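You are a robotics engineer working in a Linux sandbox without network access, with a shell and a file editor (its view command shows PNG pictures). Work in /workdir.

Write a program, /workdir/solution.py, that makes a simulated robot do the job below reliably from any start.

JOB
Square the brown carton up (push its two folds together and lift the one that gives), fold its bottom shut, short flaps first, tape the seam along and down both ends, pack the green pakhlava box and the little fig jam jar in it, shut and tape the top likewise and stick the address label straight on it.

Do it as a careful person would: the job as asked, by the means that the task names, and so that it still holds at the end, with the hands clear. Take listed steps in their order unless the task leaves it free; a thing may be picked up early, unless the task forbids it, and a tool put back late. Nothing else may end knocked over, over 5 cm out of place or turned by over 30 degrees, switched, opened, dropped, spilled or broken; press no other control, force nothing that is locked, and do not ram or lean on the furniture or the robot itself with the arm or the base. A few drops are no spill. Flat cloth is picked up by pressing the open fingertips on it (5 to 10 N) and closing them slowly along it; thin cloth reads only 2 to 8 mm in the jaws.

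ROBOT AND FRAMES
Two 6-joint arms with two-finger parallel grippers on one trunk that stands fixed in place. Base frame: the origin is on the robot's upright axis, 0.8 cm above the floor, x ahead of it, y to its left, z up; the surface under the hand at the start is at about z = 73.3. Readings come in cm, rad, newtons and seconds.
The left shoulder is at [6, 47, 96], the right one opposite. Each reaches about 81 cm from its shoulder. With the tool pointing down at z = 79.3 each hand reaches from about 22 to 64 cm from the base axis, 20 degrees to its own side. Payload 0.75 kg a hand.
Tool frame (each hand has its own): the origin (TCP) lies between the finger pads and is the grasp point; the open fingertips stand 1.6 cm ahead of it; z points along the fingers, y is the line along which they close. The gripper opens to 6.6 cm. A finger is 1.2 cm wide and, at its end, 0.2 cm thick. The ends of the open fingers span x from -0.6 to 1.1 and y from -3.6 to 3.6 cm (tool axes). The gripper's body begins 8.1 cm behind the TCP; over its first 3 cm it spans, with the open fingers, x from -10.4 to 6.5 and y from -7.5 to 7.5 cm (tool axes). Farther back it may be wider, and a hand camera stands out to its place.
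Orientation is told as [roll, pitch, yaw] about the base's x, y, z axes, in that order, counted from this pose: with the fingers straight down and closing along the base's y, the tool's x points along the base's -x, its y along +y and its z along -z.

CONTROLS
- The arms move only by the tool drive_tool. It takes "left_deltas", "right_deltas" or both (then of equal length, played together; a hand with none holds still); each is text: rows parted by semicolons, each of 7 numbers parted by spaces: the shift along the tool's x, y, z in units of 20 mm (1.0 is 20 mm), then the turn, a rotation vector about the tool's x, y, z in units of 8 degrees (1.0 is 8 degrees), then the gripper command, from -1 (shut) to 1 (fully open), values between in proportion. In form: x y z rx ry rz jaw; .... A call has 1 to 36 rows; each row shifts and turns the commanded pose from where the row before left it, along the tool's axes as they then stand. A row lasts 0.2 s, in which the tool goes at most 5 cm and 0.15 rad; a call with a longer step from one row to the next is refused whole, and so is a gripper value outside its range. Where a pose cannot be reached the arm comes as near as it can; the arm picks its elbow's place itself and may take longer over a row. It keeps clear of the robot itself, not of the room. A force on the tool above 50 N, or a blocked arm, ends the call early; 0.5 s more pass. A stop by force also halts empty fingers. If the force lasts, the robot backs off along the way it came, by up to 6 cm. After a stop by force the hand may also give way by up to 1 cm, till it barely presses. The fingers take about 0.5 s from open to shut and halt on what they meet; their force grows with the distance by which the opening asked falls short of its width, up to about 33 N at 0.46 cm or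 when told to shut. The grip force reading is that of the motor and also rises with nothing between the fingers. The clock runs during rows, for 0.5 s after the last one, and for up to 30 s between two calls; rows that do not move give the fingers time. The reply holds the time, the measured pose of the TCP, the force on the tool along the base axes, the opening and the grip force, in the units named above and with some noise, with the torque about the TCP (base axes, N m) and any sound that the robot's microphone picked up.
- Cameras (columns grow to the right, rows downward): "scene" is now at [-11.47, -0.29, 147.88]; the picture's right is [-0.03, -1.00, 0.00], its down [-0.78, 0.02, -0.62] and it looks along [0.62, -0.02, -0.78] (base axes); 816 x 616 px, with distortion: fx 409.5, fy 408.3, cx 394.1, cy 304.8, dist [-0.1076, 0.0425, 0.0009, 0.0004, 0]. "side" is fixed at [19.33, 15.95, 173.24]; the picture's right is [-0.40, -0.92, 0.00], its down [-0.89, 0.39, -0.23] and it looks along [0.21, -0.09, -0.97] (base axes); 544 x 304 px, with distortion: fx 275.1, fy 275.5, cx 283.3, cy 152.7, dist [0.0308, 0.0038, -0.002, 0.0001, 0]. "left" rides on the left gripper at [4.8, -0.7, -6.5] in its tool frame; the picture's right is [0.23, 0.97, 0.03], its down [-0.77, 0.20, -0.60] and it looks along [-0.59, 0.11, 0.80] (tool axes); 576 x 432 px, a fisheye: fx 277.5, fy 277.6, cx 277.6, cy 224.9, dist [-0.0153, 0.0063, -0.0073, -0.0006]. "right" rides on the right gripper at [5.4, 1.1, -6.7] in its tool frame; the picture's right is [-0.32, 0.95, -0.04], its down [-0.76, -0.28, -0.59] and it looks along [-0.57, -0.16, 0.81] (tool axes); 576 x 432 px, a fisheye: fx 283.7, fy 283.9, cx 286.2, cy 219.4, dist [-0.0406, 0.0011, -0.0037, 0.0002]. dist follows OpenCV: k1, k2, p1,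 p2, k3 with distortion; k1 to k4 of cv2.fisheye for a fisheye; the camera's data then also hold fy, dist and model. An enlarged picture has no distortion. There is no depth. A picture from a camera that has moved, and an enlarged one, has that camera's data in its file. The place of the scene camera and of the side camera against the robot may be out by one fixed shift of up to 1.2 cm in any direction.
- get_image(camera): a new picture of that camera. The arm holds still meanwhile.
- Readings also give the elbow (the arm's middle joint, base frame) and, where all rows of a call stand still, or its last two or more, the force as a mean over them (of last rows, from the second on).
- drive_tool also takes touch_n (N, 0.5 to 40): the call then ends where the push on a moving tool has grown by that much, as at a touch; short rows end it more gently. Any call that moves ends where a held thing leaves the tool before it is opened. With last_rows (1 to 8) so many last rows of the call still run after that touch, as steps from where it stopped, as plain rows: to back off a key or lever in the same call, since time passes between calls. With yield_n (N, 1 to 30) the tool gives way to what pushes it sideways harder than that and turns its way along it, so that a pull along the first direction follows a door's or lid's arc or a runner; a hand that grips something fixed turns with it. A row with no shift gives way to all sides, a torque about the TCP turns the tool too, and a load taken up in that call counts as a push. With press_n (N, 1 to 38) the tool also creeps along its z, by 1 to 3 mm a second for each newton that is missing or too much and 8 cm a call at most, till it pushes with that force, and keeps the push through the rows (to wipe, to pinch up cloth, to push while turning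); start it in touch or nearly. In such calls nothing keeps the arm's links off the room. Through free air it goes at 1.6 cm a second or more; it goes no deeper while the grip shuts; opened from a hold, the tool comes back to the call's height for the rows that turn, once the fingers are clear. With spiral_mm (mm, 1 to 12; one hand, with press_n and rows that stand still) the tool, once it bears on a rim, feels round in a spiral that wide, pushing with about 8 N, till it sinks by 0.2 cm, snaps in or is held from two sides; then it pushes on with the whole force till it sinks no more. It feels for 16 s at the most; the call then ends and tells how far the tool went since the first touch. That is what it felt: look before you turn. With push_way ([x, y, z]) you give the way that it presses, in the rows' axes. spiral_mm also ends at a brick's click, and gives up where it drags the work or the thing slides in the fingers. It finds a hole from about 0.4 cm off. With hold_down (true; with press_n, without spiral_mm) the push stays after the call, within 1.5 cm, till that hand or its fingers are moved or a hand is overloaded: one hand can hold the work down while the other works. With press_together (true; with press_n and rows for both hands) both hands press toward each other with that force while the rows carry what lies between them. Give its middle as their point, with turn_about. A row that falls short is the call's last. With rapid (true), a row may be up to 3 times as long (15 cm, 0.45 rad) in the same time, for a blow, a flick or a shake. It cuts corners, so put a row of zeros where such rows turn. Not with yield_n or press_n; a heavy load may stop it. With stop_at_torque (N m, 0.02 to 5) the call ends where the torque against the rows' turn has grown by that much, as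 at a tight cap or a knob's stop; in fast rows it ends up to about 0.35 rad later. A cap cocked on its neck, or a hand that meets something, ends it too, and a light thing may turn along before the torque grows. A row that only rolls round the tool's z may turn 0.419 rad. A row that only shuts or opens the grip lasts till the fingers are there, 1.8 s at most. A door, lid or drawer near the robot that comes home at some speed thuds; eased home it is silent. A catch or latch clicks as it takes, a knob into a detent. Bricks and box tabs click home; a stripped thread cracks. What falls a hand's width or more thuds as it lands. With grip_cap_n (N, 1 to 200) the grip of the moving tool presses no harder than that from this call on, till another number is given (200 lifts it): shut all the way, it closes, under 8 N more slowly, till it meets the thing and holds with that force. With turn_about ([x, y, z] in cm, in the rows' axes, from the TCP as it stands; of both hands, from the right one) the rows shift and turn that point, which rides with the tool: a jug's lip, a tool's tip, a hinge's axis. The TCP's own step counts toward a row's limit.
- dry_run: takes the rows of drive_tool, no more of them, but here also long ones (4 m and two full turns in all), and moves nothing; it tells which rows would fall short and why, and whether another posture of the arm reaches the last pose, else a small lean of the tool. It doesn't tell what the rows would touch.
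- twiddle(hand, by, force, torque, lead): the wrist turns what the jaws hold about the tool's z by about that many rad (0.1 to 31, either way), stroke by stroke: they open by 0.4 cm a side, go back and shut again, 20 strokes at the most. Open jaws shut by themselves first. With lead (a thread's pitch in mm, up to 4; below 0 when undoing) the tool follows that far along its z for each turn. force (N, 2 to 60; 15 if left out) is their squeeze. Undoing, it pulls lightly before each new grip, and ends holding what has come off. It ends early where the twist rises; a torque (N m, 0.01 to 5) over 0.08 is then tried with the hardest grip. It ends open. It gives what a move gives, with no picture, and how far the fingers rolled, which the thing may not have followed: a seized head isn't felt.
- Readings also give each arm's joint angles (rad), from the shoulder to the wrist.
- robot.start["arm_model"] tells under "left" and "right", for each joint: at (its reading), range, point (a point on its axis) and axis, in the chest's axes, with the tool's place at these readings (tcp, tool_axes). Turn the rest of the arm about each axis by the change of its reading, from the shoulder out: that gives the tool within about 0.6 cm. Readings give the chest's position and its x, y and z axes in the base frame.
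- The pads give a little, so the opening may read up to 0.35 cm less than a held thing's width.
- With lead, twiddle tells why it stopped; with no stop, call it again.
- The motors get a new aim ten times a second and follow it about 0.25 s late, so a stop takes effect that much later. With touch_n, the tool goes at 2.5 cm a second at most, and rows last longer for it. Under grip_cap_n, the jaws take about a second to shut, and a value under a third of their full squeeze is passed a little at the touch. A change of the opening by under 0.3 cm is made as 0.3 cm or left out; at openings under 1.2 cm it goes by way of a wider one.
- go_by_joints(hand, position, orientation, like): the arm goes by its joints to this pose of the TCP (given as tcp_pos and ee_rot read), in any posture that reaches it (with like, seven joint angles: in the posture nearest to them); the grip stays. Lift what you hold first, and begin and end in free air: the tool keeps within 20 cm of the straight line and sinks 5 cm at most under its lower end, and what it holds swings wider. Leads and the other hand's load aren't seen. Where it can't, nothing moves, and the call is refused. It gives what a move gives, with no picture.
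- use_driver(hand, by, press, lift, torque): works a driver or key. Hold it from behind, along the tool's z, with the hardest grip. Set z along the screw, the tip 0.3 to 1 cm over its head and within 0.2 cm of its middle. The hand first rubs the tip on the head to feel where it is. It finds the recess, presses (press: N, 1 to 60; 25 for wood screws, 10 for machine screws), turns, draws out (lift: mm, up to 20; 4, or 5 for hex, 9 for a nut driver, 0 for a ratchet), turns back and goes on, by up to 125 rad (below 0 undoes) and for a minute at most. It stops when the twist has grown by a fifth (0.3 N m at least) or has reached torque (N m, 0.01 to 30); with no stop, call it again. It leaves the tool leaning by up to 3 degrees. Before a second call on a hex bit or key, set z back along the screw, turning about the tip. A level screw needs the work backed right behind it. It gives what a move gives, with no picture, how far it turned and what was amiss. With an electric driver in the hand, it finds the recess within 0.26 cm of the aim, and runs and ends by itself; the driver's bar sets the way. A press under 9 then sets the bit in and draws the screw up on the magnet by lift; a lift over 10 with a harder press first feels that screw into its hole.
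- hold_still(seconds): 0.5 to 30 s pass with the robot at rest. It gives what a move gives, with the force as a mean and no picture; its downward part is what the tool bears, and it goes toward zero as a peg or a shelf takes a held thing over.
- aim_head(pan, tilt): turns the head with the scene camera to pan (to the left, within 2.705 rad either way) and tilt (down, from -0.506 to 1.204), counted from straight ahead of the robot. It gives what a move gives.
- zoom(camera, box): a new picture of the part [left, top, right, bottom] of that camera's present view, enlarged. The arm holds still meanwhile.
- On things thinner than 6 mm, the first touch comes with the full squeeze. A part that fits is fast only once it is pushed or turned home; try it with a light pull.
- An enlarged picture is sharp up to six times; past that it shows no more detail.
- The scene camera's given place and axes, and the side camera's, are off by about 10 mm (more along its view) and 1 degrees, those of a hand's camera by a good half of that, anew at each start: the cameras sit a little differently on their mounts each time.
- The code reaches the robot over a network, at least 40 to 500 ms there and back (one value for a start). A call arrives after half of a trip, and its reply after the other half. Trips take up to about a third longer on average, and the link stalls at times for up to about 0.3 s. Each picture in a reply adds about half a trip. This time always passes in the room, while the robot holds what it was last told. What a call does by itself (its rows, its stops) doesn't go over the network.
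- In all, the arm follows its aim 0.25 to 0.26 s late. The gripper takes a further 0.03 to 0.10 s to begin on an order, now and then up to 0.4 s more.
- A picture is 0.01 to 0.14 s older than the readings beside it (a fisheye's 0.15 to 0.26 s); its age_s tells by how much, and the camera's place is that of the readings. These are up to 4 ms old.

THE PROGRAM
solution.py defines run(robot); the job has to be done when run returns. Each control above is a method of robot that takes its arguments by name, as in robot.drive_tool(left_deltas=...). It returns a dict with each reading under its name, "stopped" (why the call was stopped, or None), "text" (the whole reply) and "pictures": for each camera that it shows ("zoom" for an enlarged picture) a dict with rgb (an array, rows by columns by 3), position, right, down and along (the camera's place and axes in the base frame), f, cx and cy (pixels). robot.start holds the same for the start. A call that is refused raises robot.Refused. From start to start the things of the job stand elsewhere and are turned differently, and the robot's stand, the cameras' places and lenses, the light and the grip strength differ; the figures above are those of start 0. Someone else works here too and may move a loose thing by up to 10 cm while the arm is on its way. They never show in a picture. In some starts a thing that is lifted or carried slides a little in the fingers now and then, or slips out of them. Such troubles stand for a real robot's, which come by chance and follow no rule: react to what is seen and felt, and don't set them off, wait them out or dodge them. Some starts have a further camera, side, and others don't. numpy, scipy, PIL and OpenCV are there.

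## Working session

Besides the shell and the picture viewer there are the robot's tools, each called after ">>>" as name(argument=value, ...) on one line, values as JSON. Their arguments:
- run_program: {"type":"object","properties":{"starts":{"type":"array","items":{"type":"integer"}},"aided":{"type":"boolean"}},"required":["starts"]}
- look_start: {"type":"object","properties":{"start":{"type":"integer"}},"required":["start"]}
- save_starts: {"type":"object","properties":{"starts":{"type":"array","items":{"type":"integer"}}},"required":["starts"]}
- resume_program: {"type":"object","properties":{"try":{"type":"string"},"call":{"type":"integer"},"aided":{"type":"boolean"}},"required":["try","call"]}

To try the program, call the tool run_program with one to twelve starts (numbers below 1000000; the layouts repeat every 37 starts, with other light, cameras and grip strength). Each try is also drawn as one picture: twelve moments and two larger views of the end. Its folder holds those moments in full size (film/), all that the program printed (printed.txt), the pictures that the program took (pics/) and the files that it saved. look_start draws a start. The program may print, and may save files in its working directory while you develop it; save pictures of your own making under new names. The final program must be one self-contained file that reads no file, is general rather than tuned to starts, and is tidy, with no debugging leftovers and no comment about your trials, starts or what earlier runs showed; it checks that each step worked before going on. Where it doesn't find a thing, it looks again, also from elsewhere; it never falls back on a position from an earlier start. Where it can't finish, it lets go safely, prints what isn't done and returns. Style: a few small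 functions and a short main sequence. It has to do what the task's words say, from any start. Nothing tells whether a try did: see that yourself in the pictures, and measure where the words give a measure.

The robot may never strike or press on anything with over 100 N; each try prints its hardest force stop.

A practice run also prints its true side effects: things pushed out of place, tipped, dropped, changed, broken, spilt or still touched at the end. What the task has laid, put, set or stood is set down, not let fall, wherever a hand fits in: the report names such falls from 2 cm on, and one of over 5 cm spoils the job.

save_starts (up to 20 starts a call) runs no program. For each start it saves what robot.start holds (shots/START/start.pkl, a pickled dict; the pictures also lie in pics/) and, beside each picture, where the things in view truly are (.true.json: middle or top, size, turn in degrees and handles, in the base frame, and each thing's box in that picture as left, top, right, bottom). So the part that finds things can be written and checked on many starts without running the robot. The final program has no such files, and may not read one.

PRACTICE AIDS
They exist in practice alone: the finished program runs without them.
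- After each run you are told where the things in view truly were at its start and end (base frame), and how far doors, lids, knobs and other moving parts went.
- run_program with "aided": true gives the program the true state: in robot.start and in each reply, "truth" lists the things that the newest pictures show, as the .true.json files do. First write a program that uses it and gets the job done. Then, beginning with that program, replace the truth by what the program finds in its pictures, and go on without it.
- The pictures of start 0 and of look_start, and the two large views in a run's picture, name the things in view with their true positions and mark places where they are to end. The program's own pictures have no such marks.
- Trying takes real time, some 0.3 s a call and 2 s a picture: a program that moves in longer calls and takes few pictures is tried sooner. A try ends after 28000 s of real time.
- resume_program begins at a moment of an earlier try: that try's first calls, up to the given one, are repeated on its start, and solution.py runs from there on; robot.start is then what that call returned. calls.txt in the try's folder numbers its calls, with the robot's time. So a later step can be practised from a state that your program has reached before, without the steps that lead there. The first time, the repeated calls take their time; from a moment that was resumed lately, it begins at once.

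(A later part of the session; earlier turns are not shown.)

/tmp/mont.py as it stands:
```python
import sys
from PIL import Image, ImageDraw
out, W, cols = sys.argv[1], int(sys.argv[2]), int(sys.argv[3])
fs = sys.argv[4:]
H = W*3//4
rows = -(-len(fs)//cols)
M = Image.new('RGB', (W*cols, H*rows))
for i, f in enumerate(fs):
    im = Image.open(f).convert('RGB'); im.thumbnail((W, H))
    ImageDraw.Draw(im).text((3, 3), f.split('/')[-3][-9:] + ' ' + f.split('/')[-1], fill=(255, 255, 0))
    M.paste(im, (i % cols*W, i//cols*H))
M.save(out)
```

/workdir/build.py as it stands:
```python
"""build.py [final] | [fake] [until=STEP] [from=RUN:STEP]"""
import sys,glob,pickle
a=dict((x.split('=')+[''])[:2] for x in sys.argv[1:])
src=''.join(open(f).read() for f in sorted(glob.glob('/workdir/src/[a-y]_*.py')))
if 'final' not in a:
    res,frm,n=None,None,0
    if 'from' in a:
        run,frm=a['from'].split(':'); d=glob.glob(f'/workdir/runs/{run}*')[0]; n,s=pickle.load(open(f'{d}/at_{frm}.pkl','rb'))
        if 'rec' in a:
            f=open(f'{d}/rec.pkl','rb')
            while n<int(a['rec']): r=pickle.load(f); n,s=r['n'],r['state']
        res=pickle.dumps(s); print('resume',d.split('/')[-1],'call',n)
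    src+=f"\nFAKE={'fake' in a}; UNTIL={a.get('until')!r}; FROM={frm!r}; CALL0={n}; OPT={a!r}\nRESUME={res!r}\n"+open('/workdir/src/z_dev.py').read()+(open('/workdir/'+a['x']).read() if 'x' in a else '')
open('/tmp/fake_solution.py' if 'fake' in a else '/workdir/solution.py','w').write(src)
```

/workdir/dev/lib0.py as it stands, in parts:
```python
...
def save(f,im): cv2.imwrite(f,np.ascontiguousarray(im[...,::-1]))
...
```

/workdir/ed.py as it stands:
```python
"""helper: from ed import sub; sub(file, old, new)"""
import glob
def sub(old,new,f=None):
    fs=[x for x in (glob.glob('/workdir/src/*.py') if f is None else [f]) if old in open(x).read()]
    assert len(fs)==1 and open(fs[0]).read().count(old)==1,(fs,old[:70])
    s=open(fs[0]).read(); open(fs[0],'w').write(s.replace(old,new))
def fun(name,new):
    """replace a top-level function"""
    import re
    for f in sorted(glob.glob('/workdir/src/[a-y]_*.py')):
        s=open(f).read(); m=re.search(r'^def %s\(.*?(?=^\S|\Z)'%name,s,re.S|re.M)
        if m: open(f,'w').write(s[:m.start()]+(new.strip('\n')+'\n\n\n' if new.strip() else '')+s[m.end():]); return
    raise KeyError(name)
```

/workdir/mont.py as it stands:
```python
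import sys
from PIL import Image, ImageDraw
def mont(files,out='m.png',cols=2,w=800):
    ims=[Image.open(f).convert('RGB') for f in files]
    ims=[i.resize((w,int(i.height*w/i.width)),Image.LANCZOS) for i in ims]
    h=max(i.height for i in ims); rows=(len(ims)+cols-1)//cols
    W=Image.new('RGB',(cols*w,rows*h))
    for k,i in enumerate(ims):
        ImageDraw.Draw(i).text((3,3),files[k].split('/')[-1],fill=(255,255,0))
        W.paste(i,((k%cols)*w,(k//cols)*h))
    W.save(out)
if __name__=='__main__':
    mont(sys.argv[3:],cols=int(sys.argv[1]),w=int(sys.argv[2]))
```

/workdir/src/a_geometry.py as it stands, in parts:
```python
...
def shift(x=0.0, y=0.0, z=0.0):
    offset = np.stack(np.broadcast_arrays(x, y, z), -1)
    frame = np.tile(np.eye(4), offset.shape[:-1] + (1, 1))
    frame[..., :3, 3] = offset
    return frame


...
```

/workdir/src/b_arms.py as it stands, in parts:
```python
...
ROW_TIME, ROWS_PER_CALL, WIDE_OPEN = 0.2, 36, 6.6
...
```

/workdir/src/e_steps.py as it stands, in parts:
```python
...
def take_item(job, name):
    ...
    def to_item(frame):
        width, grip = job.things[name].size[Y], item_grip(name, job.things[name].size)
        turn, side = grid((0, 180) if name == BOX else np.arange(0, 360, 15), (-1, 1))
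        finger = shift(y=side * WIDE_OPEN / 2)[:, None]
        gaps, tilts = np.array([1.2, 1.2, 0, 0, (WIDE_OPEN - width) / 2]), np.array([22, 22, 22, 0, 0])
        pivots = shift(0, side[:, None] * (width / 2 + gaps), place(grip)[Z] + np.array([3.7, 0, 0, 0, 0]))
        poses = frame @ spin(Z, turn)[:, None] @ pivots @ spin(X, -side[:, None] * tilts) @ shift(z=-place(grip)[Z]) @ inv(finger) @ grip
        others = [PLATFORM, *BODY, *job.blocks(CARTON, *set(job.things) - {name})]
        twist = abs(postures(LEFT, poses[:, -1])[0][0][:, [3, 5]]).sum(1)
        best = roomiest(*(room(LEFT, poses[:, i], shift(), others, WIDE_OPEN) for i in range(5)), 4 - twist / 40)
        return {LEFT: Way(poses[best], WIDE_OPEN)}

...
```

>>> resume_program(try="138_start1005", call=257, aided=true)

```text
start 1005: the program ran to its end; ended at 730 s after 48 calls; force stops 0; side effects: none; picture: runs/140_start1005/film.png
truly, at the start (base frame, cm): brown carton middle [49.3, -5.6, 73.4], turned -79.0 degrees; green pakhlava box middle [35.5, 30.1, 74.9], turned 38.0 degrees; brown carton inside top [44.9, -6.4, 81.1], turned -79.0 degrees; little fig jam jar middle [38.2, 18.6, 75.6], turned -108.0 degrees; address label middle [54.5, 25.2, 80.8], turned -97.0 degrees; brown carton left bottom flap middle [40.3, -3.8, 74.1], turned to 0.0 degrees (shut 90.0, open 0.0); brown carton front bottom flap middle [40.6, -7.3, 73.4], turned to 0.0 degrees (shut 90.0, open 0.0); brown carton back bottom flap middle [43.5, -22.0, 74.3], turned to 0.0 degrees (shut 90.0, open 0.0); brown carton left wall middle [48.7, -2.1, 74.1], turned to 2.0 degrees (shut 90.0, open 0.0); brown carton back wall middle [52.2, -20.3, 74.3], turned to 178.0 degrees (shut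 90.0, open 0.0); brown carton left top flap middle [57.0, -0.5, 74.1], turned to 0.0 degrees (shut 90.0, open 0.0); brown carton front top flap middle [58.0, -3.9, 73.4], turned to 0.0 degrees (shut 90.0, open 0.0); label feeder middle [57.1, 24.9, 77.0], turned -97.0 degrees; brown carton back top flap middle [60.9, -18.6, 74.3], turned to 0.0 degrees (shut 90.0, open 0.0)
truly, at the end (base frame, cm): brown carton middle [43.8, 0.8, 78.5], turned -63.0 degrees; green pakhlava box middle [35.5, 1.0, 76.8], turned -64.0 degrees; brown carton inside top [36.9, -2.6, 74.0], turned -63.0 degrees; little fig jam jar middle [40.2, -8.6, 76.3], turned -126.0 degrees; address label middle [54.5, 25.2, 80.8], turned -97.0 degrees; brown carton left top flap middle [31.8, 7.4, 87.0], turned to 0.0 degrees (shut 90.0, open 0.0); brown carton right top flap middle [41.9, -12.6, 87.0], turned to 0.0 degrees (shut 90.0, open 0.0); label feeder middle [57.1, 24.9, 77.0], turned -97.0 degrees; brown carton front top flap middle [44.9, 1.4, 87.2], turned to -19.6 degrees (shut 90.0, open 0.0); brown carton left wall middle [31.8, 7.4, 78.5], turned to 90.2 degrees (shut 90.0, open 0.0); brown carton right wall middle [41.9, -12.6, 78.5], turned to 90.2 degrees (shut 90.0, open 0.0); red tape gun middle [60.2, -51.4, 76.1], turned 19.0 degrees; brown carton back top flap middle [29.0, -6.5, 87.2], turned to -16.9 degrees (shut 90.0, open 0.0); brown carton left bottom flap middle [33.5, 4.0, 73.8], turned to 89.9 degrees (shut 90.0, open 0.0); brown carton right bottom flap middle [40.2, -9.1, 73.8], turned to 89.9 degrees (shut 90.0, open 0.0); brown carton back wall middle [30.0, -6.0, 78.5], turned to 89.8 degrees (shut 90.0, open 0.0)
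truly, parts that move: brown carton left bottom flap turns from 90 (shut) to 0 (open) degrees: 0 at the start, 0 to 117.5 on the way, 89.9 at the end; brown carton front bottom flap turns from 90 (shut) to 0 (open) degrees: 0 at the start, -1.2 to 90.3 on the way, 90.2 at the end; brown carton back bottom flap turns from 90 (shut) to 0 (open) degrees: 0 at the start, -0.6 to 90.3 on the way, 90.2 at the end; brown carton left wall turns from 90 (shut) to 0 (open) degrees: 2 at the start, 2 to 135 on the way, 90.2 at the end; brown carton back wall turns from 90 (shut) to 0 (open) degrees: 178 at the start, 45 to 178 on the way, 89.8 at the end; brown carton left top flap turns from 90 (shut) to 0 (open) degrees: 0 at the start, 0 to 0 on the way, 0 at the end; brown carton front top flap turns from 90 (shut) to 0 (open) degrees: 0 at the start, -39.3 to 2.2 on the way, -19.6 at the end; brown carton back top flap turns from 90 (shut) to 0 (open) degrees: 0 at the start, -34.8 to 2.9 on the way, -16.9 at the end
```

```bash
cd /workdir; cut -c1-190 runs/140_start1005/log.txt; ls runs/140_start1005; python3 /tmp/mont.py /tmp/m2.png 530 3 $(ls $PWD/runs/140_start1005/v*.jpg | sed -n '1,4p;$p') $(ls $PWD/runs/140_start1005/v*.jpg | sed -n '9p')
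```

```text
STEP box 258 t=632
PEEK before grip 259 box ([36.5, 28.7, 76.1], 37.0, 90, [12.2, 5.6, 3.3]) w 6.61 F [5.9, -3.9, -3.3]
     tips in box -0.04,-0.13,1.43 y axis 0.00,1.00,-0.01 z axis 0.05,-0.01,-1.00 q -31,22,126,5,31,-74
  . 261 probe:1946 l e=0.0,0.0,0.0 r0 F=3,-3,0 w3.2
PEEK after grip 262 box ([35.5, 30.1, 76.1], 37.0, 90, [12.2, 5.6, 3.3]) w 3.24 F [2.8, -2.6, 0.1]
     tips in box -0.01,-0.11,1.46 y axis -0.00,1.00,-0.01 z axis 0.05,-0.01,-1.00 q -31,22,126,5,31,-74
RETRY resumed
  . 264 grip:439 l e=0.0,0.0,0.1 r0 F=3,-2,-5 w5.2
  . 265 rise:1096 l e=0.1,-0.0,0.6 r1 F=0,1,-7 w5.2
  . 266 settle:431 l e=-0.1,0.0,-0.0 r0 F=0,-1,3 w5.2
  . 267 settle:434 l e=-0.0,0.0,0.0 r0 F=3,-1,-4 w5.2
  . 268 rise:1096 r e=-0.3,-0.3,0.6 r1 F=0,-0,-4 w0.0
  . 269 settle:431 r e=-0.0,-0.1,-0.2 r0 F=0,-1,4 w0.0
  . 270 settle:434 r e=-0.1,-0.1,-0.1 r0 F=1,1,-4 w0.0
  . 271 travel:409 l e=0.0,0.0,-0.0 r0 F=2,-0,-2 w5.2 r e=-0.0,0.1,-0.0 r0 F=1,0,4 w0.0
  272 SEE carton s q1.50 36.8,-2.1,73.1/-63 d 0.6,0.8,0.0/-4 v 90 err -0.1,0.6/0.3 bl=89 br=89 tb=-16 tf=-19 wl=90 wr=90
  PACKED False
  274 SEE box s q0.47 36.4,30.7,73.1/36 d 1.1,-1.0,0.0/-3 v 100,100 err 0.9,0.6/-0.8 
  274 SEE box s q1.88 34.8,30.6,73.1/39 d -0.2,-0.1,0.0/-0 v 100,100 err -0.7,0.5/1.8 
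  275 SEE box s q1.89 34.8,30.6,73.1/39 d -0.2,-0.1,0.0/-0 v 100,100 err -0.7,0.5/1.8 
  rooms to_item 2 8.5,6.8,5.9,4.3,5.5,2.1
  . 276 travel:409 l e=0.1,-0.1,0.1 r0 F=2,0,4 w6.3
  277 SEE box s q1.67 34.9,30.7,73.1/39 d 0.0,0.0,0.0/0 v 100,100 err -0.6,0.6/1.9 
  . 278 take_item:1630 l e=0.1,-0.1,-0.1 r0 F=6,-5,-3 w6.3
  . 279 grip:439 l e=0.1,0.0,-0.0 r1 F=6,-4,-1 w3.2
  . 280 rise:1096 l e=-0.0,-0.0,-0.0 r0 F=-0,0,-8 w3.2
  281 SEE carton s q1.48 36.9,-2.1,73.1/-62 d 0.1,0.0,0.0/0 v 90 err -0.0,0.5/0.6 bb=90 bf=90 bl=89 tb=-16 tf=-19 wl=90 wr=90
  . 282 travel:409 l e=-0.1,-0.0,0.0 r0 F=-7,12,-5 w3.2
  283 SEE carton s q1.28 36.8,-2.0,73.1/-63 d -0.1,0.0,0.0/-0 v 90 err -0.1,0.6/0.5 bb=90 bf=90 bl=89 br=89 tb=-16 tf=-19 wl=90 wr=90
  . 284 put_in:1658 l e=0.1,0.1,0.0 r0 F=1,-1,2 w3.2
  . 285 grip:439 l e=0.0,0.0,0.0 r0 F=2,-3,2 w6.6
  . 286 put_in:1661 l e=0.1,0.1,-0.3 r0 F=0,0,-6 w6.6
  . 287 travel:409 l e=0.0,-0.0,-0.1 r0 F=7,-3,3 w6.6 r e=-0.0,0.1,-0.0 r0 F=-1,0,4 w0.0
  288 SEE carton s q1.50 36.8,-2.1,73.1/-63 d -0.0,-0.0,0.0/-0 v 90 err -0.1,0.6/0.4 bl=89 br=89 tb=-16 tf=-19 wl=90 wr=90
  PACKED True
STEP jar 289 t=689
  290 SEE jar s q1.80 37.6,19.1,73.1/0 d 0.0,-0.0,0.0/0 v 100,100 err -0.6,0.5/-72.0 
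  rooms to_item 45 5.4,5.4,5.1,2.2,2.6,2.8
  . 291 travel:409 l e=-0.0,0.3,-0.1 r1 F=-1,1,3 w6.6
  292 SEE jar s q1.50 37.6,19.1,73.1/0 d -0.0,-0.0,0.0/0 v 100,100 err -0.6,0.5/-72.0 
  . 293 take_item:1630 l e=-0.2,-0.3,-0.1 r1 F=-5,2,3 w6.6
  . 294 grip:439 l e=-0.1,-0.1,-0.1 r1 F=-3,2,3 w4.2
  . 295 rise:1096 l e=-0.1,0.1,-0.3 r0 F=0,0,-7 w4.2
  296 SEE carton s q1.49 36.8,-2.1,73.1/-63 d 0.1,0.0,0.0/-0 v 90 err -0.1,0.6/0.4 bb=90 bf=90 bl=89 br=89 tb=-16 tf=-19 wl=90
  . 297 travel:409 l e=-0.1,-0.0,-0.0 r0 F=-6,10,-3 w4.2
  298 SEE carton s q1.21 36.9,-2.0,73.1/-63 d -0.0,0.1,0.0/-0 v 90 err -0.0,0.6/0.2 bb=90 bf=90 bl=89 br=89 tb=-16 tf=-19 wl=90 wr=90
  . 299 put_in:1658 l e=-0.1,0.0,-0.0 r0 F=1,-2,1 w4.2
  . 300 grip:439 l e=-0.1,0.1,-0.2 r0 F=-5,7,3 w6.6
  . 301 put_in:1661 l e=-0.2,-0.1,-0.3 r1 F=-0,-1,-6 w6.6
  . 302 travel:409 l e=0.2,-0.1,-0.0 r0 F=6,-2,2 w6.6 r e=-0.0,0.1,-0.0 r0 F=1,0,4 w0.0
  303 SEE carton s q1.49 36.8,-2.1,73.1/-63 d 0.0,-0.1,0.0/0 v 90 err -0.1,0.6/0.5 bl=89 br=89 tb=-16 tf=-19 wl=90 wr=90
  PACKED True
STEP back 304 t=727
DONE 304 t=727
at_back.pkl
at_box.pkl
at_jar.pkl
calls.txt
film
film.png
log.txt
pics
printed.txt
rec.pkl
solution.py
v259.jpg
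v260.jpg
v262.jpg
v263.jpg
v272.jpg
v273.jpg
v274.jpg
v275.jpg
v277.jpg
v281.jpg
v283.jpg
v288.jpg
v289.jpg
v290.jpg
v292.jpg
v296.jpg
v298.jpg
v303.jpg
v304.jpg
v305.jpg
```

View /tmp/m2.png

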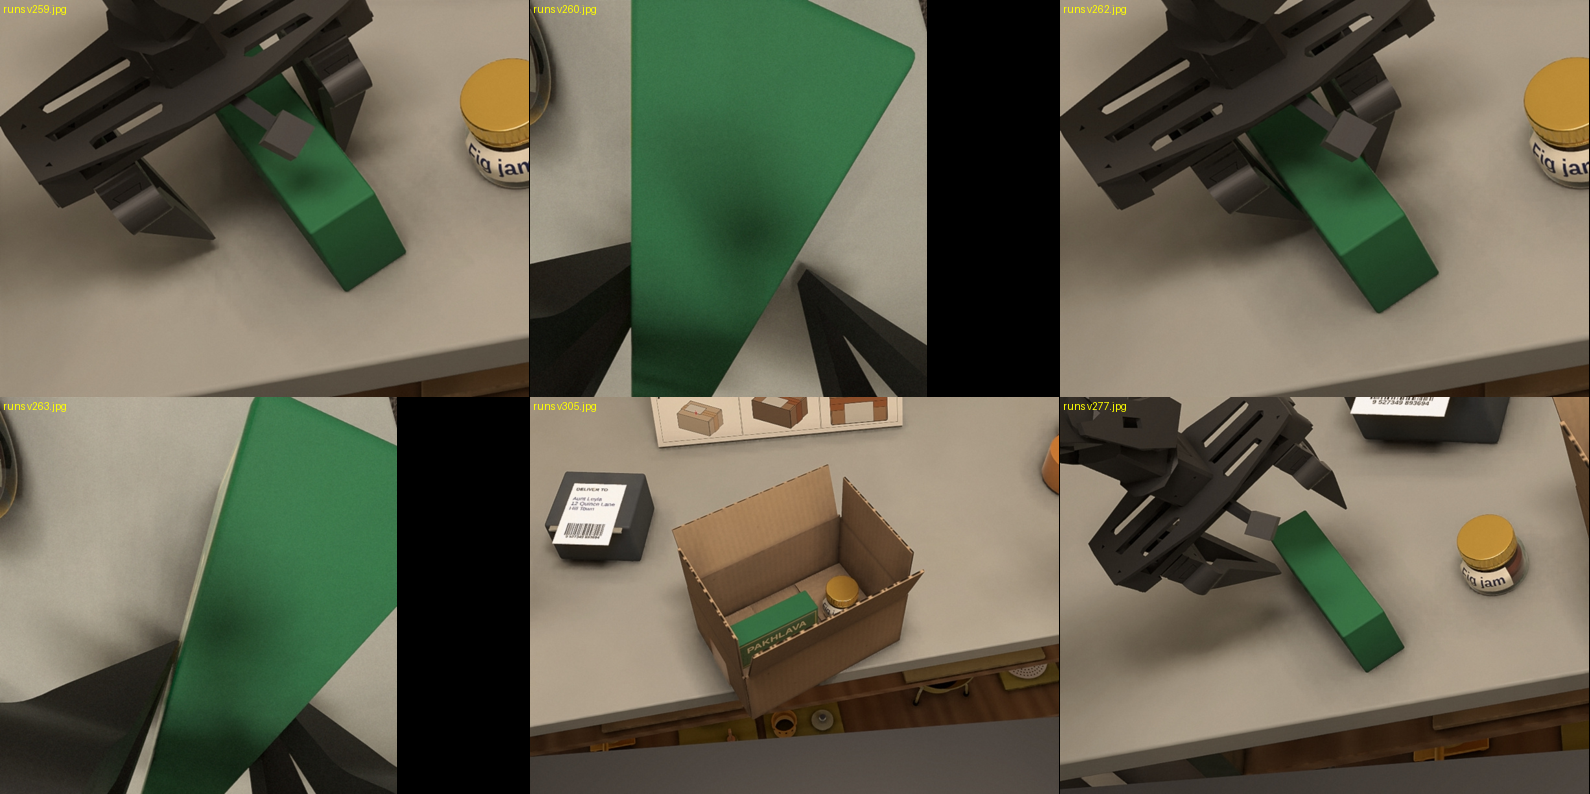

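```bash
cd /workdir && cat > /tmp/e.py <<'E'
from ed import *
sub('''        finger = shift(y=side * WIDE_OPEN / 2)[:, None]
        gaps, tilts = np.array([1.2, 1.2, 0, 0, (WIDE_OPEN - width) / 2]), np.array([22, 22, 22, 0, 0])
''', '''        finger, nudge = shift(y=side * WIDE_OPEN / 2)[:, None], max(width + 1.7 - WIDE_OPEN, 0)
        gaps, tilts = np.array([1.4, 1.4, -nudge, -nudge, (WIDE_OPEN - width) / 2]), np.array([22, 22, 22, 0, 0])
''')
E
grep -q nudge src/e_steps.py || PYTHONPATH=. python3 /tmp/e.py; diff -r src src_137; ./fks.sh 0 5 6 31 2>&1 | tail -12; python3 build.py; cat sm.sh
```

```text
diff -r src/d_vision.py src_137/d_vision.py
218,226d217
< def find_box_face(job):
<     """Takes note of whether the box lies flat or has rolled onto its side."""
<     def contrast(size):
<         return locate(job, picture, model._replace(outline=lambda *_: ([corners(size)], [])))[0]
< 
<     picture, model, box = look_at(job, BOX), thing_model(job, BOX, 0), job.things[BOX]
<     job.things[BOX] = box._replace(size=max(box.size, box.size[[X, Z, Y]], key=contrast))
< 
< 
diff -r src/e_steps.py src_137/e_steps.py
693,694c693,694
<         finger, nudge = shift(y=side * WIDE_OPEN / 2)[:, None], max(width + 1.7 - WIDE_OPEN, 0)
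<         gaps, tilts = np.array([1.4, 1.4, -nudge, -nudge, (WIDE_OPEN - width) / 2]), np.array([22, 22, 22, 0, 0])
---
>         finger = shift(y=side * WIDE_OPEN / 2)[:, None]
>         gaps, tilts = np.array([1.2, 1.2, 0, 0, (WIDE_OPEN - width) / 2]), np.array([22, 22, 22, 0, 0])
739,740d738
<         if job.retry and name == BOX:
<             find_box_face(job)
0 43,-14/-59| 43,-14/-59| OK 
5 40,-12/-56| 40,-12/-56| OK square.l.q5=0 jar.l.q3=0 
6 43,-14/-59| 43,-14/-59| OK 
31 43,-14/-59| 43,-14/-59| OK jar.l.q3=0 
#!/bin/bash
cd /workdir; python3 dev/sm.py "$@"
```

```bash
cd /workdir && cat > dev/tapeview.py <<'E'
"""tapeview.py RUN out : for each try, the scene and right-hand zooms of the last check of the bottom's and the top's tape"""
import sys,glob,json,os
import numpy as np
from PIL import Image, ImageDraw
run,out=sys.argv[1:3]; ds=sorted(glob.glob(f'/workdir/runs/{run}_start*'))
if len(sys.argv)>3: ds=ds[int(sys.argv[3]):int(sys.argv[4])]
W,H=250,188; M=Image.new('RGB',(W*8,H*((len(ds)+1)//2)))
for r,d in enumerate(ds):
    fs=sorted(glob.glob(d+'/pics/*_zoom.json')); pos=[np.array(json.load(open(f))['position']) for f in fs]
    k=1 if max(p[2] for p in pos)>10 else 100
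    hand=[i for i,p in enumerate(pos) if p[2]*k<125 and p[1]*k<-10]
    print(os.path.basename(d),[os.path.basename(fs[i])[:3]+':%d'%(pos[i][2]*k) for i in hand])
    if not hand: continue
    n=[int(os.path.basename(fs[i])[:3]) for i in hand]
    cut=int(np.argmax(np.diff(n))) if len(n)>1 else 0
    for c,i in enumerate([hand[cut]-1,hand[cut],hand[-1]-1,hand[-1]]):
        im=Image.open(fs[i][:-4]+'png').convert('RGB')
        if c%2==0: w,h=im.size; im=im.crop((w*.22,h*.2,w*.78,h*.76))
        im=im.resize((W,H)); ImageDraw.Draw(im).text((3,3),d.split('start')[-1]+' '+os.path.basename(fs[i])[:3],fill=(255,255,0)); M.paste(im,((c+4*(r%2))*W,r//2*H))
M.save(out)
E
python3 dev/tapeview.py 138 /tmp/t138.png
```

```text
138_start1001 ['247:95', '449:88']
138_start1002 ['244:94', '430:87']
138_start1005 ['252:93']
138_start1007 ['268:94', '461:87']
138_start1010 ['256:93', '444:86']
138_start1014 ['266:94', '464:86']
138_start1018 ['244:93', '426:86']
138_start1023 ['247:95', '438:87']
138_start1028 ['238:95', '430:87']
138_start1033 ['246:96', '431:88']
```

View /tmp/t138.png

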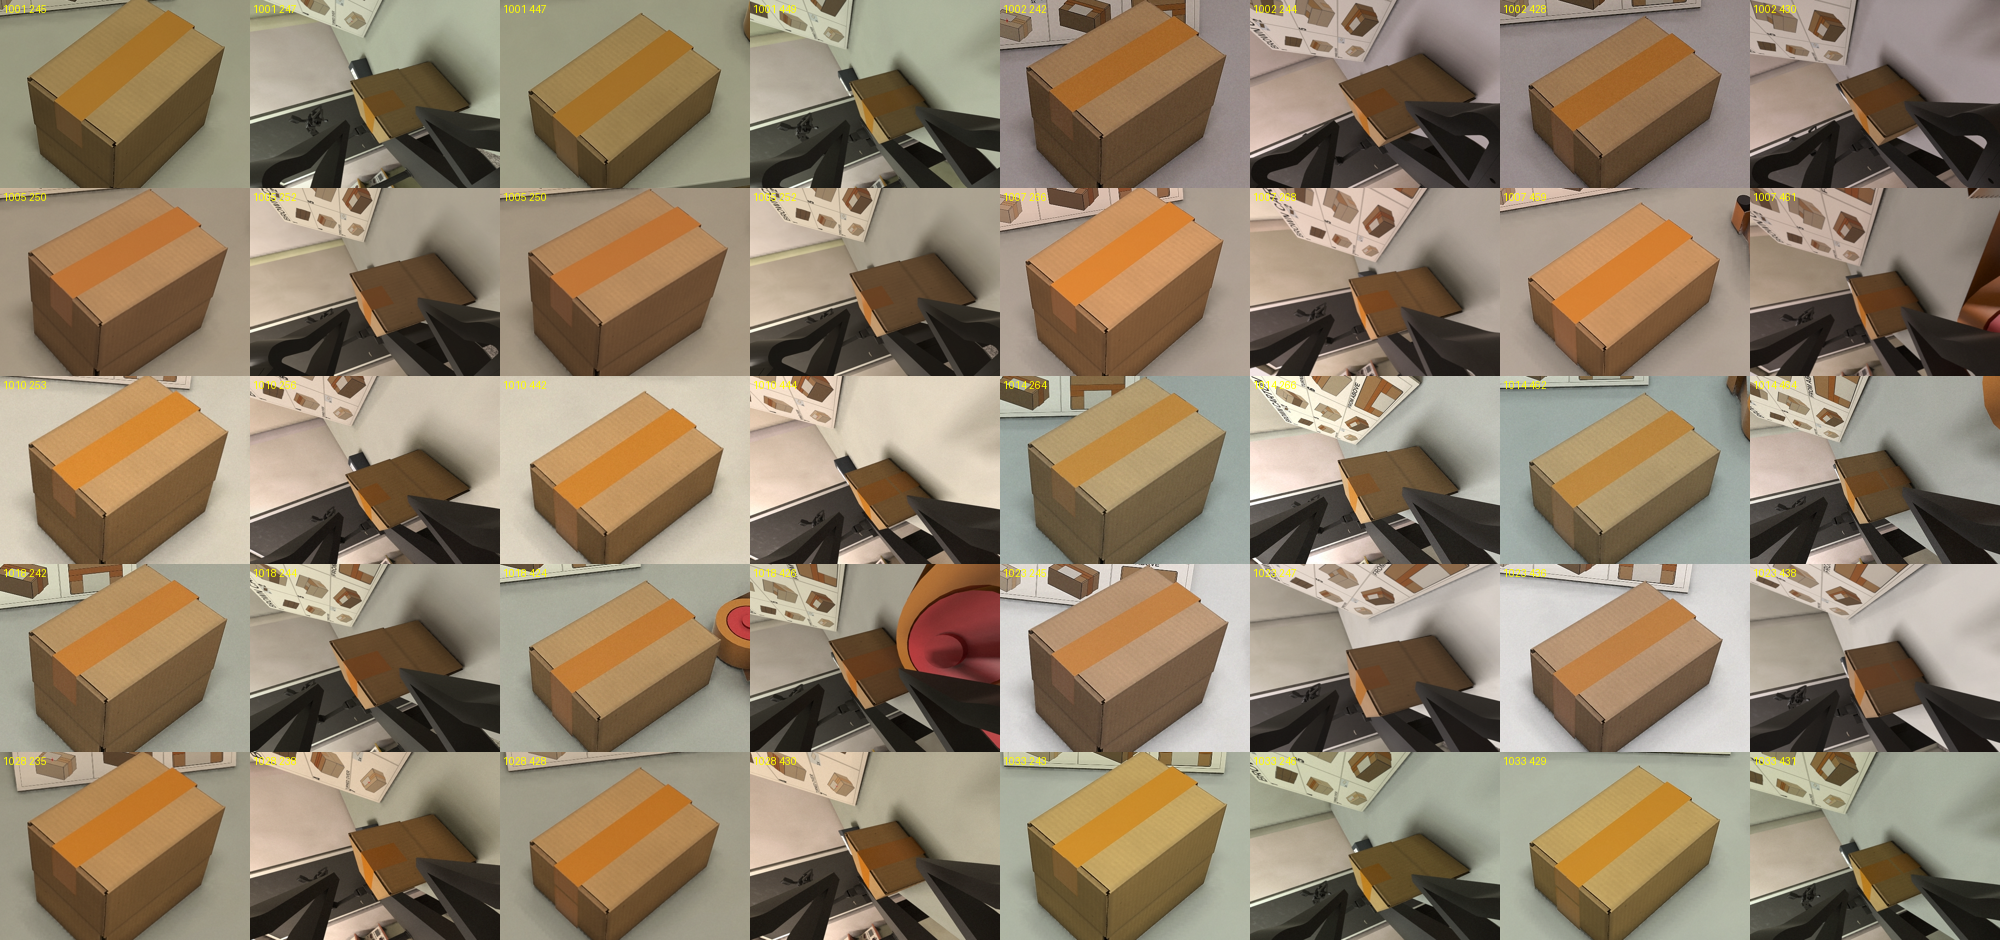

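```bash
cd /workdir && python3 build.py final && cp solution.py final_141.py && rm -rf src_141 && cp -r src src_141 && python3 -c "import solution" && diff solution.py final_137.py | wc -l; ls runs | grep -c '^14[1-9]'; for s in 2000 2004 2007 2009 2013 2017 2020 2022 2025 2029 2033; do echo -n "$s:$((s%37)):$(ls -d runs/*_start$s 2>/dev/null | wc -l) "; done
```

```text
19
0
2000:2:0 2004:6:0 2007:9:0 2009:11:0 2013:15:0 2017:19:0 2020:22:0 2022:24:0 2025:27:0 2029:31:0 2033:35:0 
```

>>> run_program(starts=[1005,2000,2004,2007,2009,2013,2017,2020,2022,2025,2029,2033])

```text
start 1005: the program ran to its end; ended at 1055 s after 416 calls; force stops 0; side effects: none; picture: runs/141_start1005/film.png
truly, at the start (base frame, cm): brown carton middle [49.3, -5.6, 73.4], turned -79.0 degrees; green pakhlava box middle [35.5, 30.1, 74.9], turned 38.0 degrees; brown carton inside top [44.9, -6.4, 81.1], turned -79.0 degrees; little fig jam jar middle [38.2, 18.6, 75.6], turned -108.0 degrees; address label middle [54.5, 25.2, 80.8], turned -97.0 degrees; brown carton left bottom flap middle [40.3, -3.8, 74.1], turned to 0.0 degrees (shut 90.0, open 0.0); brown carton front bottom flap middle [40.6, -7.3, 73.4], turned to 0.0 degrees (shut 90.0, open 0.0); brown carton back bottom flap middle [43.5, -22.0, 74.3], turned to 0.0 degrees (shut 90.0, open 0.0); brown carton left wall middle [48.7, -2.1, 74.1], turned to 2.0 degrees (shut 90.0, open 0.0); brown carton back wall middle [52.2, -20.3, 74.3], turned to 178.0 degrees (shut 90.0, open 0.0); brown carton left top flap middle [57.0, -0.5, 74.1], turned to 0.0 degrees (shut 90.0, open 0.0); brown carton front top flap middle [58.0, -3.9, 73.4], turned to 0.0 degrees (shut 90.0, open 0.0); label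 feeder middle [57.1, 24.9, 77.0], turned -97.0 degrees; brown carton back top flap middle [60.9, -18.6, 74.3], turned to 0.0 degrees (shut 90.0, open 0.0)
truly, at the end (base frame, cm): brown carton middle [50.3, -12.4, 78.5], turned -60.0 degrees; green pakhlava box middle [42.0, -13.3, 75.6], turned -59.0 degrees; brown carton inside top [43.7, -16.2, 74.0], turned -60.0 degrees; little fig jam jar middle [47.3, -22.3, 76.3], turned -124.0 degrees; address label middle [46.1, -15.8, 83.7], turned -149.0 degrees; brown carton right top flap middle [47.3, -22.7, 83.2], turned to 90.0 degrees (shut 90.0, open 0.0); brown carton back top flap middle [40.3, -18.2, 83.5], turned to 90.2 degrees (shut 90.0, open 0.0); brown carton right wall middle [49.2, -26.0, 78.5], turned to 89.7 degrees (shut 90.0, open 0.0); label feeder middle [57.1, 24.9, 77.0], turned -97.0 degrees; brown carton back wall middle [37.0, -20.1, 78.5], turned to 90.3 degrees (shut 90.0, open 0.0); brown carton front top flap middle [47.0, -14.3, 83.5], turned to 90.3 degrees (shut 90.0, open 0.0); red tape gun middle [60.0, -45.5, 76.1], turned 18.0 degrees; brown carton left top flap middle [40.0, -9.9, 83.2], turned to 90.0 degrees (shut 90.0, open 0.0); brown carton back bottom flap middle [40.3, -18.2, 73.4], turned to 90.0 degrees (shut 90.0, open 0.0); brown carton front bottom flap middle [47.0, -14.3, 73.4], turned to 90.0 degrees (shut 90.0, open 0.0); brown carton left wall middle [38.1, -6.6, 78.5], turned to 89.7 degrees (shut 90.0, open 0.0)
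truly, parts that move: brown carton left bottom flap turns from 90 (shut) to 0 (open) degrees: 0 at the start, 0 to 116.8 on the way, 89.7 at the end; brown carton front bottom flap turns from 90 (shut) to 0 (open) degrees: 0 at the start, -5.8 to 90.3 on the way, 90 at the end; brown carton back bottom flap turns from 90 (shut) to 0 (open) degrees: 0 at the start, -0.1 to 90.3 on the way, 90 at the end; brown carton left wall turns from 90 (shut) to 0 (open) degrees: 2 at the start, 2 to 135 on the way, 89.7 at the end; brown carton back wall turns from 90 (shut) to 0 (open) degrees: 178 at the start, 45 to 178 on the way, 90.3 at the end; brown carton left top flap turns from 90 (shut) to 0 (open) degrees: 0 at the start, 0 to 115.5 on the way, 90 at the end; brown carton front top flap turns from 90 (shut) to 0 (open) degrees: 0 at the start, -37.8 to 90.3 on the way, 90.3 at the end; brown carton back top flap turns from 90 (shut) to 0 (open) degrees: 0 at the start, -33.8 to 90.3 on the way, 90.2 at the end
The carton is packed, taped at both ends and labelled.

start 2000: the program ran to its end; ended at 1138 s after 420 calls; force stops 0; side effects: none; picture: runs/141_start2000/film.png
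truly, at the start (base frame, cm): brown carton middle [42.3, -3.1, 74.9], turned -74.0 degrees; green pakhlava box middle [35.7, 37.5, 76.3], turned -2.0 degrees; brown carton inside top [38.0, -4.3, 82.6], turned -74.0 degrees; little fig jam jar middle [34.0, 23.0, 77.2], turned -85.0 degrees; address label middle [51.8, 31.6, 82.3], turned -87.0 degrees; brown carton left bottom flap middle [33.1, -2.1, 75.6], turned to 0.0 degrees (shut 90.0, open 0.0); brown carton left wall middle [41.3, 0.3, 75.6], turned to 2.0 degrees (shut 90.0, open 0.0); brown carton front bottom flap middle [33.7, -5.6, 74.9], turned to 0.0 degrees (shut 90.0, open 0.0); brown carton left top flap middle [49.4, 2.7, 75.6], turned to 0.0 degrees (shut 90.0, open 0.0); brown carton front top flap middle [50.8, -0.6, 74.9], turned to 0.0 degrees (shut 90.0, open 0.0); brown carton back bottom flap middle [38.0, -20.0, 75.8], turned to 0.0 degrees (shut 90.0, open 0.0); brown carton back wall middle [46.5, -17.5, 75.8], turned to 178.0 degrees (shut 90.0, open 0.0); brown carton back top flap middle [55.0, -15.0, 75.8], turned to 0.0 degrees (shut 90.0, open 0.0); label feeder middle [54.4, 31.8, 78.5], turned -87.0 degrees; red tape gun middle [50.8, -37.0, 77.6], turned -1.0 degrees; carton leaflet middle [77.7, 0.1, 88.0], turned -87.0 degrees
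truly, at the end (base frame, cm): brown carton middle [43.9, -3.2, 80.0], turned -52.0 degrees; green pakhlava box middle [36.1, -5.1, 77.0], turned -52.0 degrees; brown carton inside top [37.9, -7.9, 75.5], turned -52.0 degrees; little fig jam jar middle [42.7, -13.4, 77.9], turned -2.0 degrees; address label middle [40.6, -6.7, 85.2], turned -140.0 degrees; red tape gun middle [51.0, -37.1, 77.6], turned 1.0 degrees; label feeder middle [54.4, 31.8, 78.5], turned -87.0 degrees; brown carton right top flap middle [42.4, -13.6, 84.7], turned to 90.0 degrees (shut 90.0, open 0.0); brown carton right wall middle [44.7, -16.7, 80.0], turned to 90.6 degrees (shut 90.0, open 0.0); brown carton back top flap middle [34.7, -10.2, 85.0], turned to 90.2 degrees (shut 90.0, open 0.0); brown carton back wall middle [31.7, -12.5, 80.0], turned to 89.4 degrees (shut 90.0, open 0.0); brown carton front top flap middle [40.9, -5.6, 85.0], turned to 90.3 degrees (shut 90.0, open 0.0); brown carton left top flap middle [33.3, -2.1, 84.7], turned to 90.0 degrees (shut 90.0, open 0.0); brown carton left wall middle [30.9, 0.9, 80.0], turned to 90.6 degrees (shut 90.0, open 0.0); brown carton back bottom flap middle [34.7, -10.2, 74.9], turned to 90.0 degrees (shut 90.0, open 0.0)
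truly, parts that move: brown carton left bottom flap turns from 90 (shut) to 0 (open) degrees: 0 at the start, 0 to 117.5 on the way, 89.7 at the end; brown carton left wall turns from 90 (shut) to 0 (open) degrees: 2 at the start, 2 to 135 on the way, 90.6 at the end; brown carton front bottom flap turns from 90 (shut) to 0 (open) degrees: 0 at the start, -3.7 to 90.3 on the way, 90 at the end; brown carton left top flap turns from 90 (shut) to 0 (open) degrees: 0 at the start, 0 to 117.9 on the way, 90 at the end; brown carton front top flap turns from 90 (shut) to 0 (open) degrees: 0 at the start, -41.5 to 90.3 on the way, 90.3 at the end; brown carton back bottom flap turns from 90 (shut) to 0 (open) degrees: 0 at the start, -2.4 to 90.3 on the way, 90 at the end; brown carton back wall turns from 90 (shut) to 0 (open) degrees: 178 at the start, 45 to 178 on the way, 89.4 at the end; brown carton back top flap turns from 90 (shut) to 0 (open) degrees: 0 at the start, -33.6 to 90.3 on the way, 90.2 at the end
The carton is packed, taped at both ends and labelled.

start 2004: the program ran to its end; ended at 1294 s after 430 calls; force stops 0; side effects: none; picture: runs/141_start2004/film.png
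truly, at the start (base frame, cm): brown carton middle [49.3, -5.6, 73.4], turned -79.0 degrees; green pakhlava box middle [35.5, 30.2, 74.9], turned 38.0 degrees; brown carton inside top [44.9, -6.4, 81.1], turned -79.0 degrees; little fig jam jar middle [38.2, 18.6, 75.6], turned -108.0 degrees; address label middle [54.5, 25.2, 80.8], turned -97.0 degrees; brown carton left bottom flap middle [40.3, -3.7, 74.1], turned to 0.0 degrees (shut 90.0, open 0.0); label feeder middle [57.1, 24.9, 77.0], turned -97.0 degrees; brown carton front bottom flap middle [40.6, -7.3, 73.4], turned to 0.0 degrees (shut 90.0, open 0.0); brown carton left wall middle [48.7, -2.1, 74.1], turned to 2.0 degrees (shut 90.0, open 0.0); brown carton back bottom flap middle [43.5, -22.0, 74.3], turned to 0.0 degrees (shut 90.0, open 0.0); brown carton back wall middle [52.2, -20.3, 74.3], turned to 178.0 degrees (shut 90.0, open 0.0); brown carton left top flap middle [57.0, -0.5, 74.1], turned to 0.0 degrees (shut 90.0, open 0.0); brown carton front top flap middle [58.0, -3.9, 73.4], turned to 0.0 degrees (shut 90.0, open 0.0)
truly, at the end (base frame, cm): brown carton middle [50.3, -10.3, 78.5], turned -56.0 degrees; green pakhlava box middle [41.8, -11.0, 75.6], turned -56.0 degrees; brown carton inside top [43.9, -14.5, 74.0], turned -56.0 degrees; little fig jam jar middle [47.7, -20.1, 76.3], turned -120.0 degrees; address label middle [45.9, -13.5, 83.7], turned -147.0 degrees; brown carton right top flap middle [48.0, -20.6, 83.2], turned to 90.0 degrees (shut 90.0, open 0.0); brown carton back top flap middle [40.7, -16.7, 83.5], turned to 90.2 degrees (shut 90.0, open 0.0); brown carton right wall middle [50.1, -23.8, 78.5], turned to 89.9 degrees (shut 90.0, open 0.0); label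 feeder middle [57.0, 24.9, 77.0], turned -97.0 degrees; brown carton back wall middle [37.5, -18.8, 78.5], turned to 90.1 degrees (shut 90.0, open 0.0); brown carton front top flap middle [47.1, -12.4, 83.5], turned to 90.3 degrees (shut 90.0, open 0.0); red tape gun middle [61.0, -45.2, 76.1], turned 17.0 degrees; brown carton left top flap middle [39.8, -8.4, 83.2], turned to 90.0 degrees (shut 90.0, open 0.0); brown carton back bottom flap middle [40.7, -16.7, 73.4], turned to 90.0 degrees (shut 90.0, open 0.0); brown carton front bottom flap middle [47.1, -12.4, 73.4], turned to 90.0 degrees (shut 90.0, open 0.0); brown carton left wall middle [37.7, -5.2, 78.5], turned to 89.9 degrees (shut 90.0, open 0.0)
truly, parts that move: brown carton left bottom flap turns from 90 (shut) to 0 (open) degrees: 0 at the start, 0 to 115.1 on the way, 89.7 at the end; brown carton front bottom flap turns from 90 (shut) to 0 (open) degrees: 0 at the start, -1.2 to 90.3 on the way, 90 at the end; brown carton left wall turns from 90 (shut) to 0 (open) degrees: 2 at the start, 2 to 135 on the way, 89.9 at the end; brown carton back bottom flap turns from 90 (shut) to 0 (open) degrees: 0 at the start, -0.6 to 90.3 on the way, 90 at the end; brown carton back wall turns from 90 (shut) to 0 (open) degrees: 178 at the start, 45 to 178 on the way, 90.1 at the end; brown carton left top flap turns from 90 (shut) to 0 (open) degrees: 0 at the start, 0 to 117.6 on the way, 90 at the end; brown carton front top flap turns from 90 (shut) to 0 (open) degrees: 0 at the start, -37.1 to 90.3 on the way, 90.3 at the end; brown carton back top flap turns from 90 (shut) to 0 (open) degrees: 0 at the start, -33.8 to 90.3 on the way, 90.2 at the end
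The carton is packed, taped at both ends and labelled.

start 2007: the program ran to its end; ended at 1110 s after 406 calls; force stops 0; side effects: none; picture: runs/141_start2007/film.png
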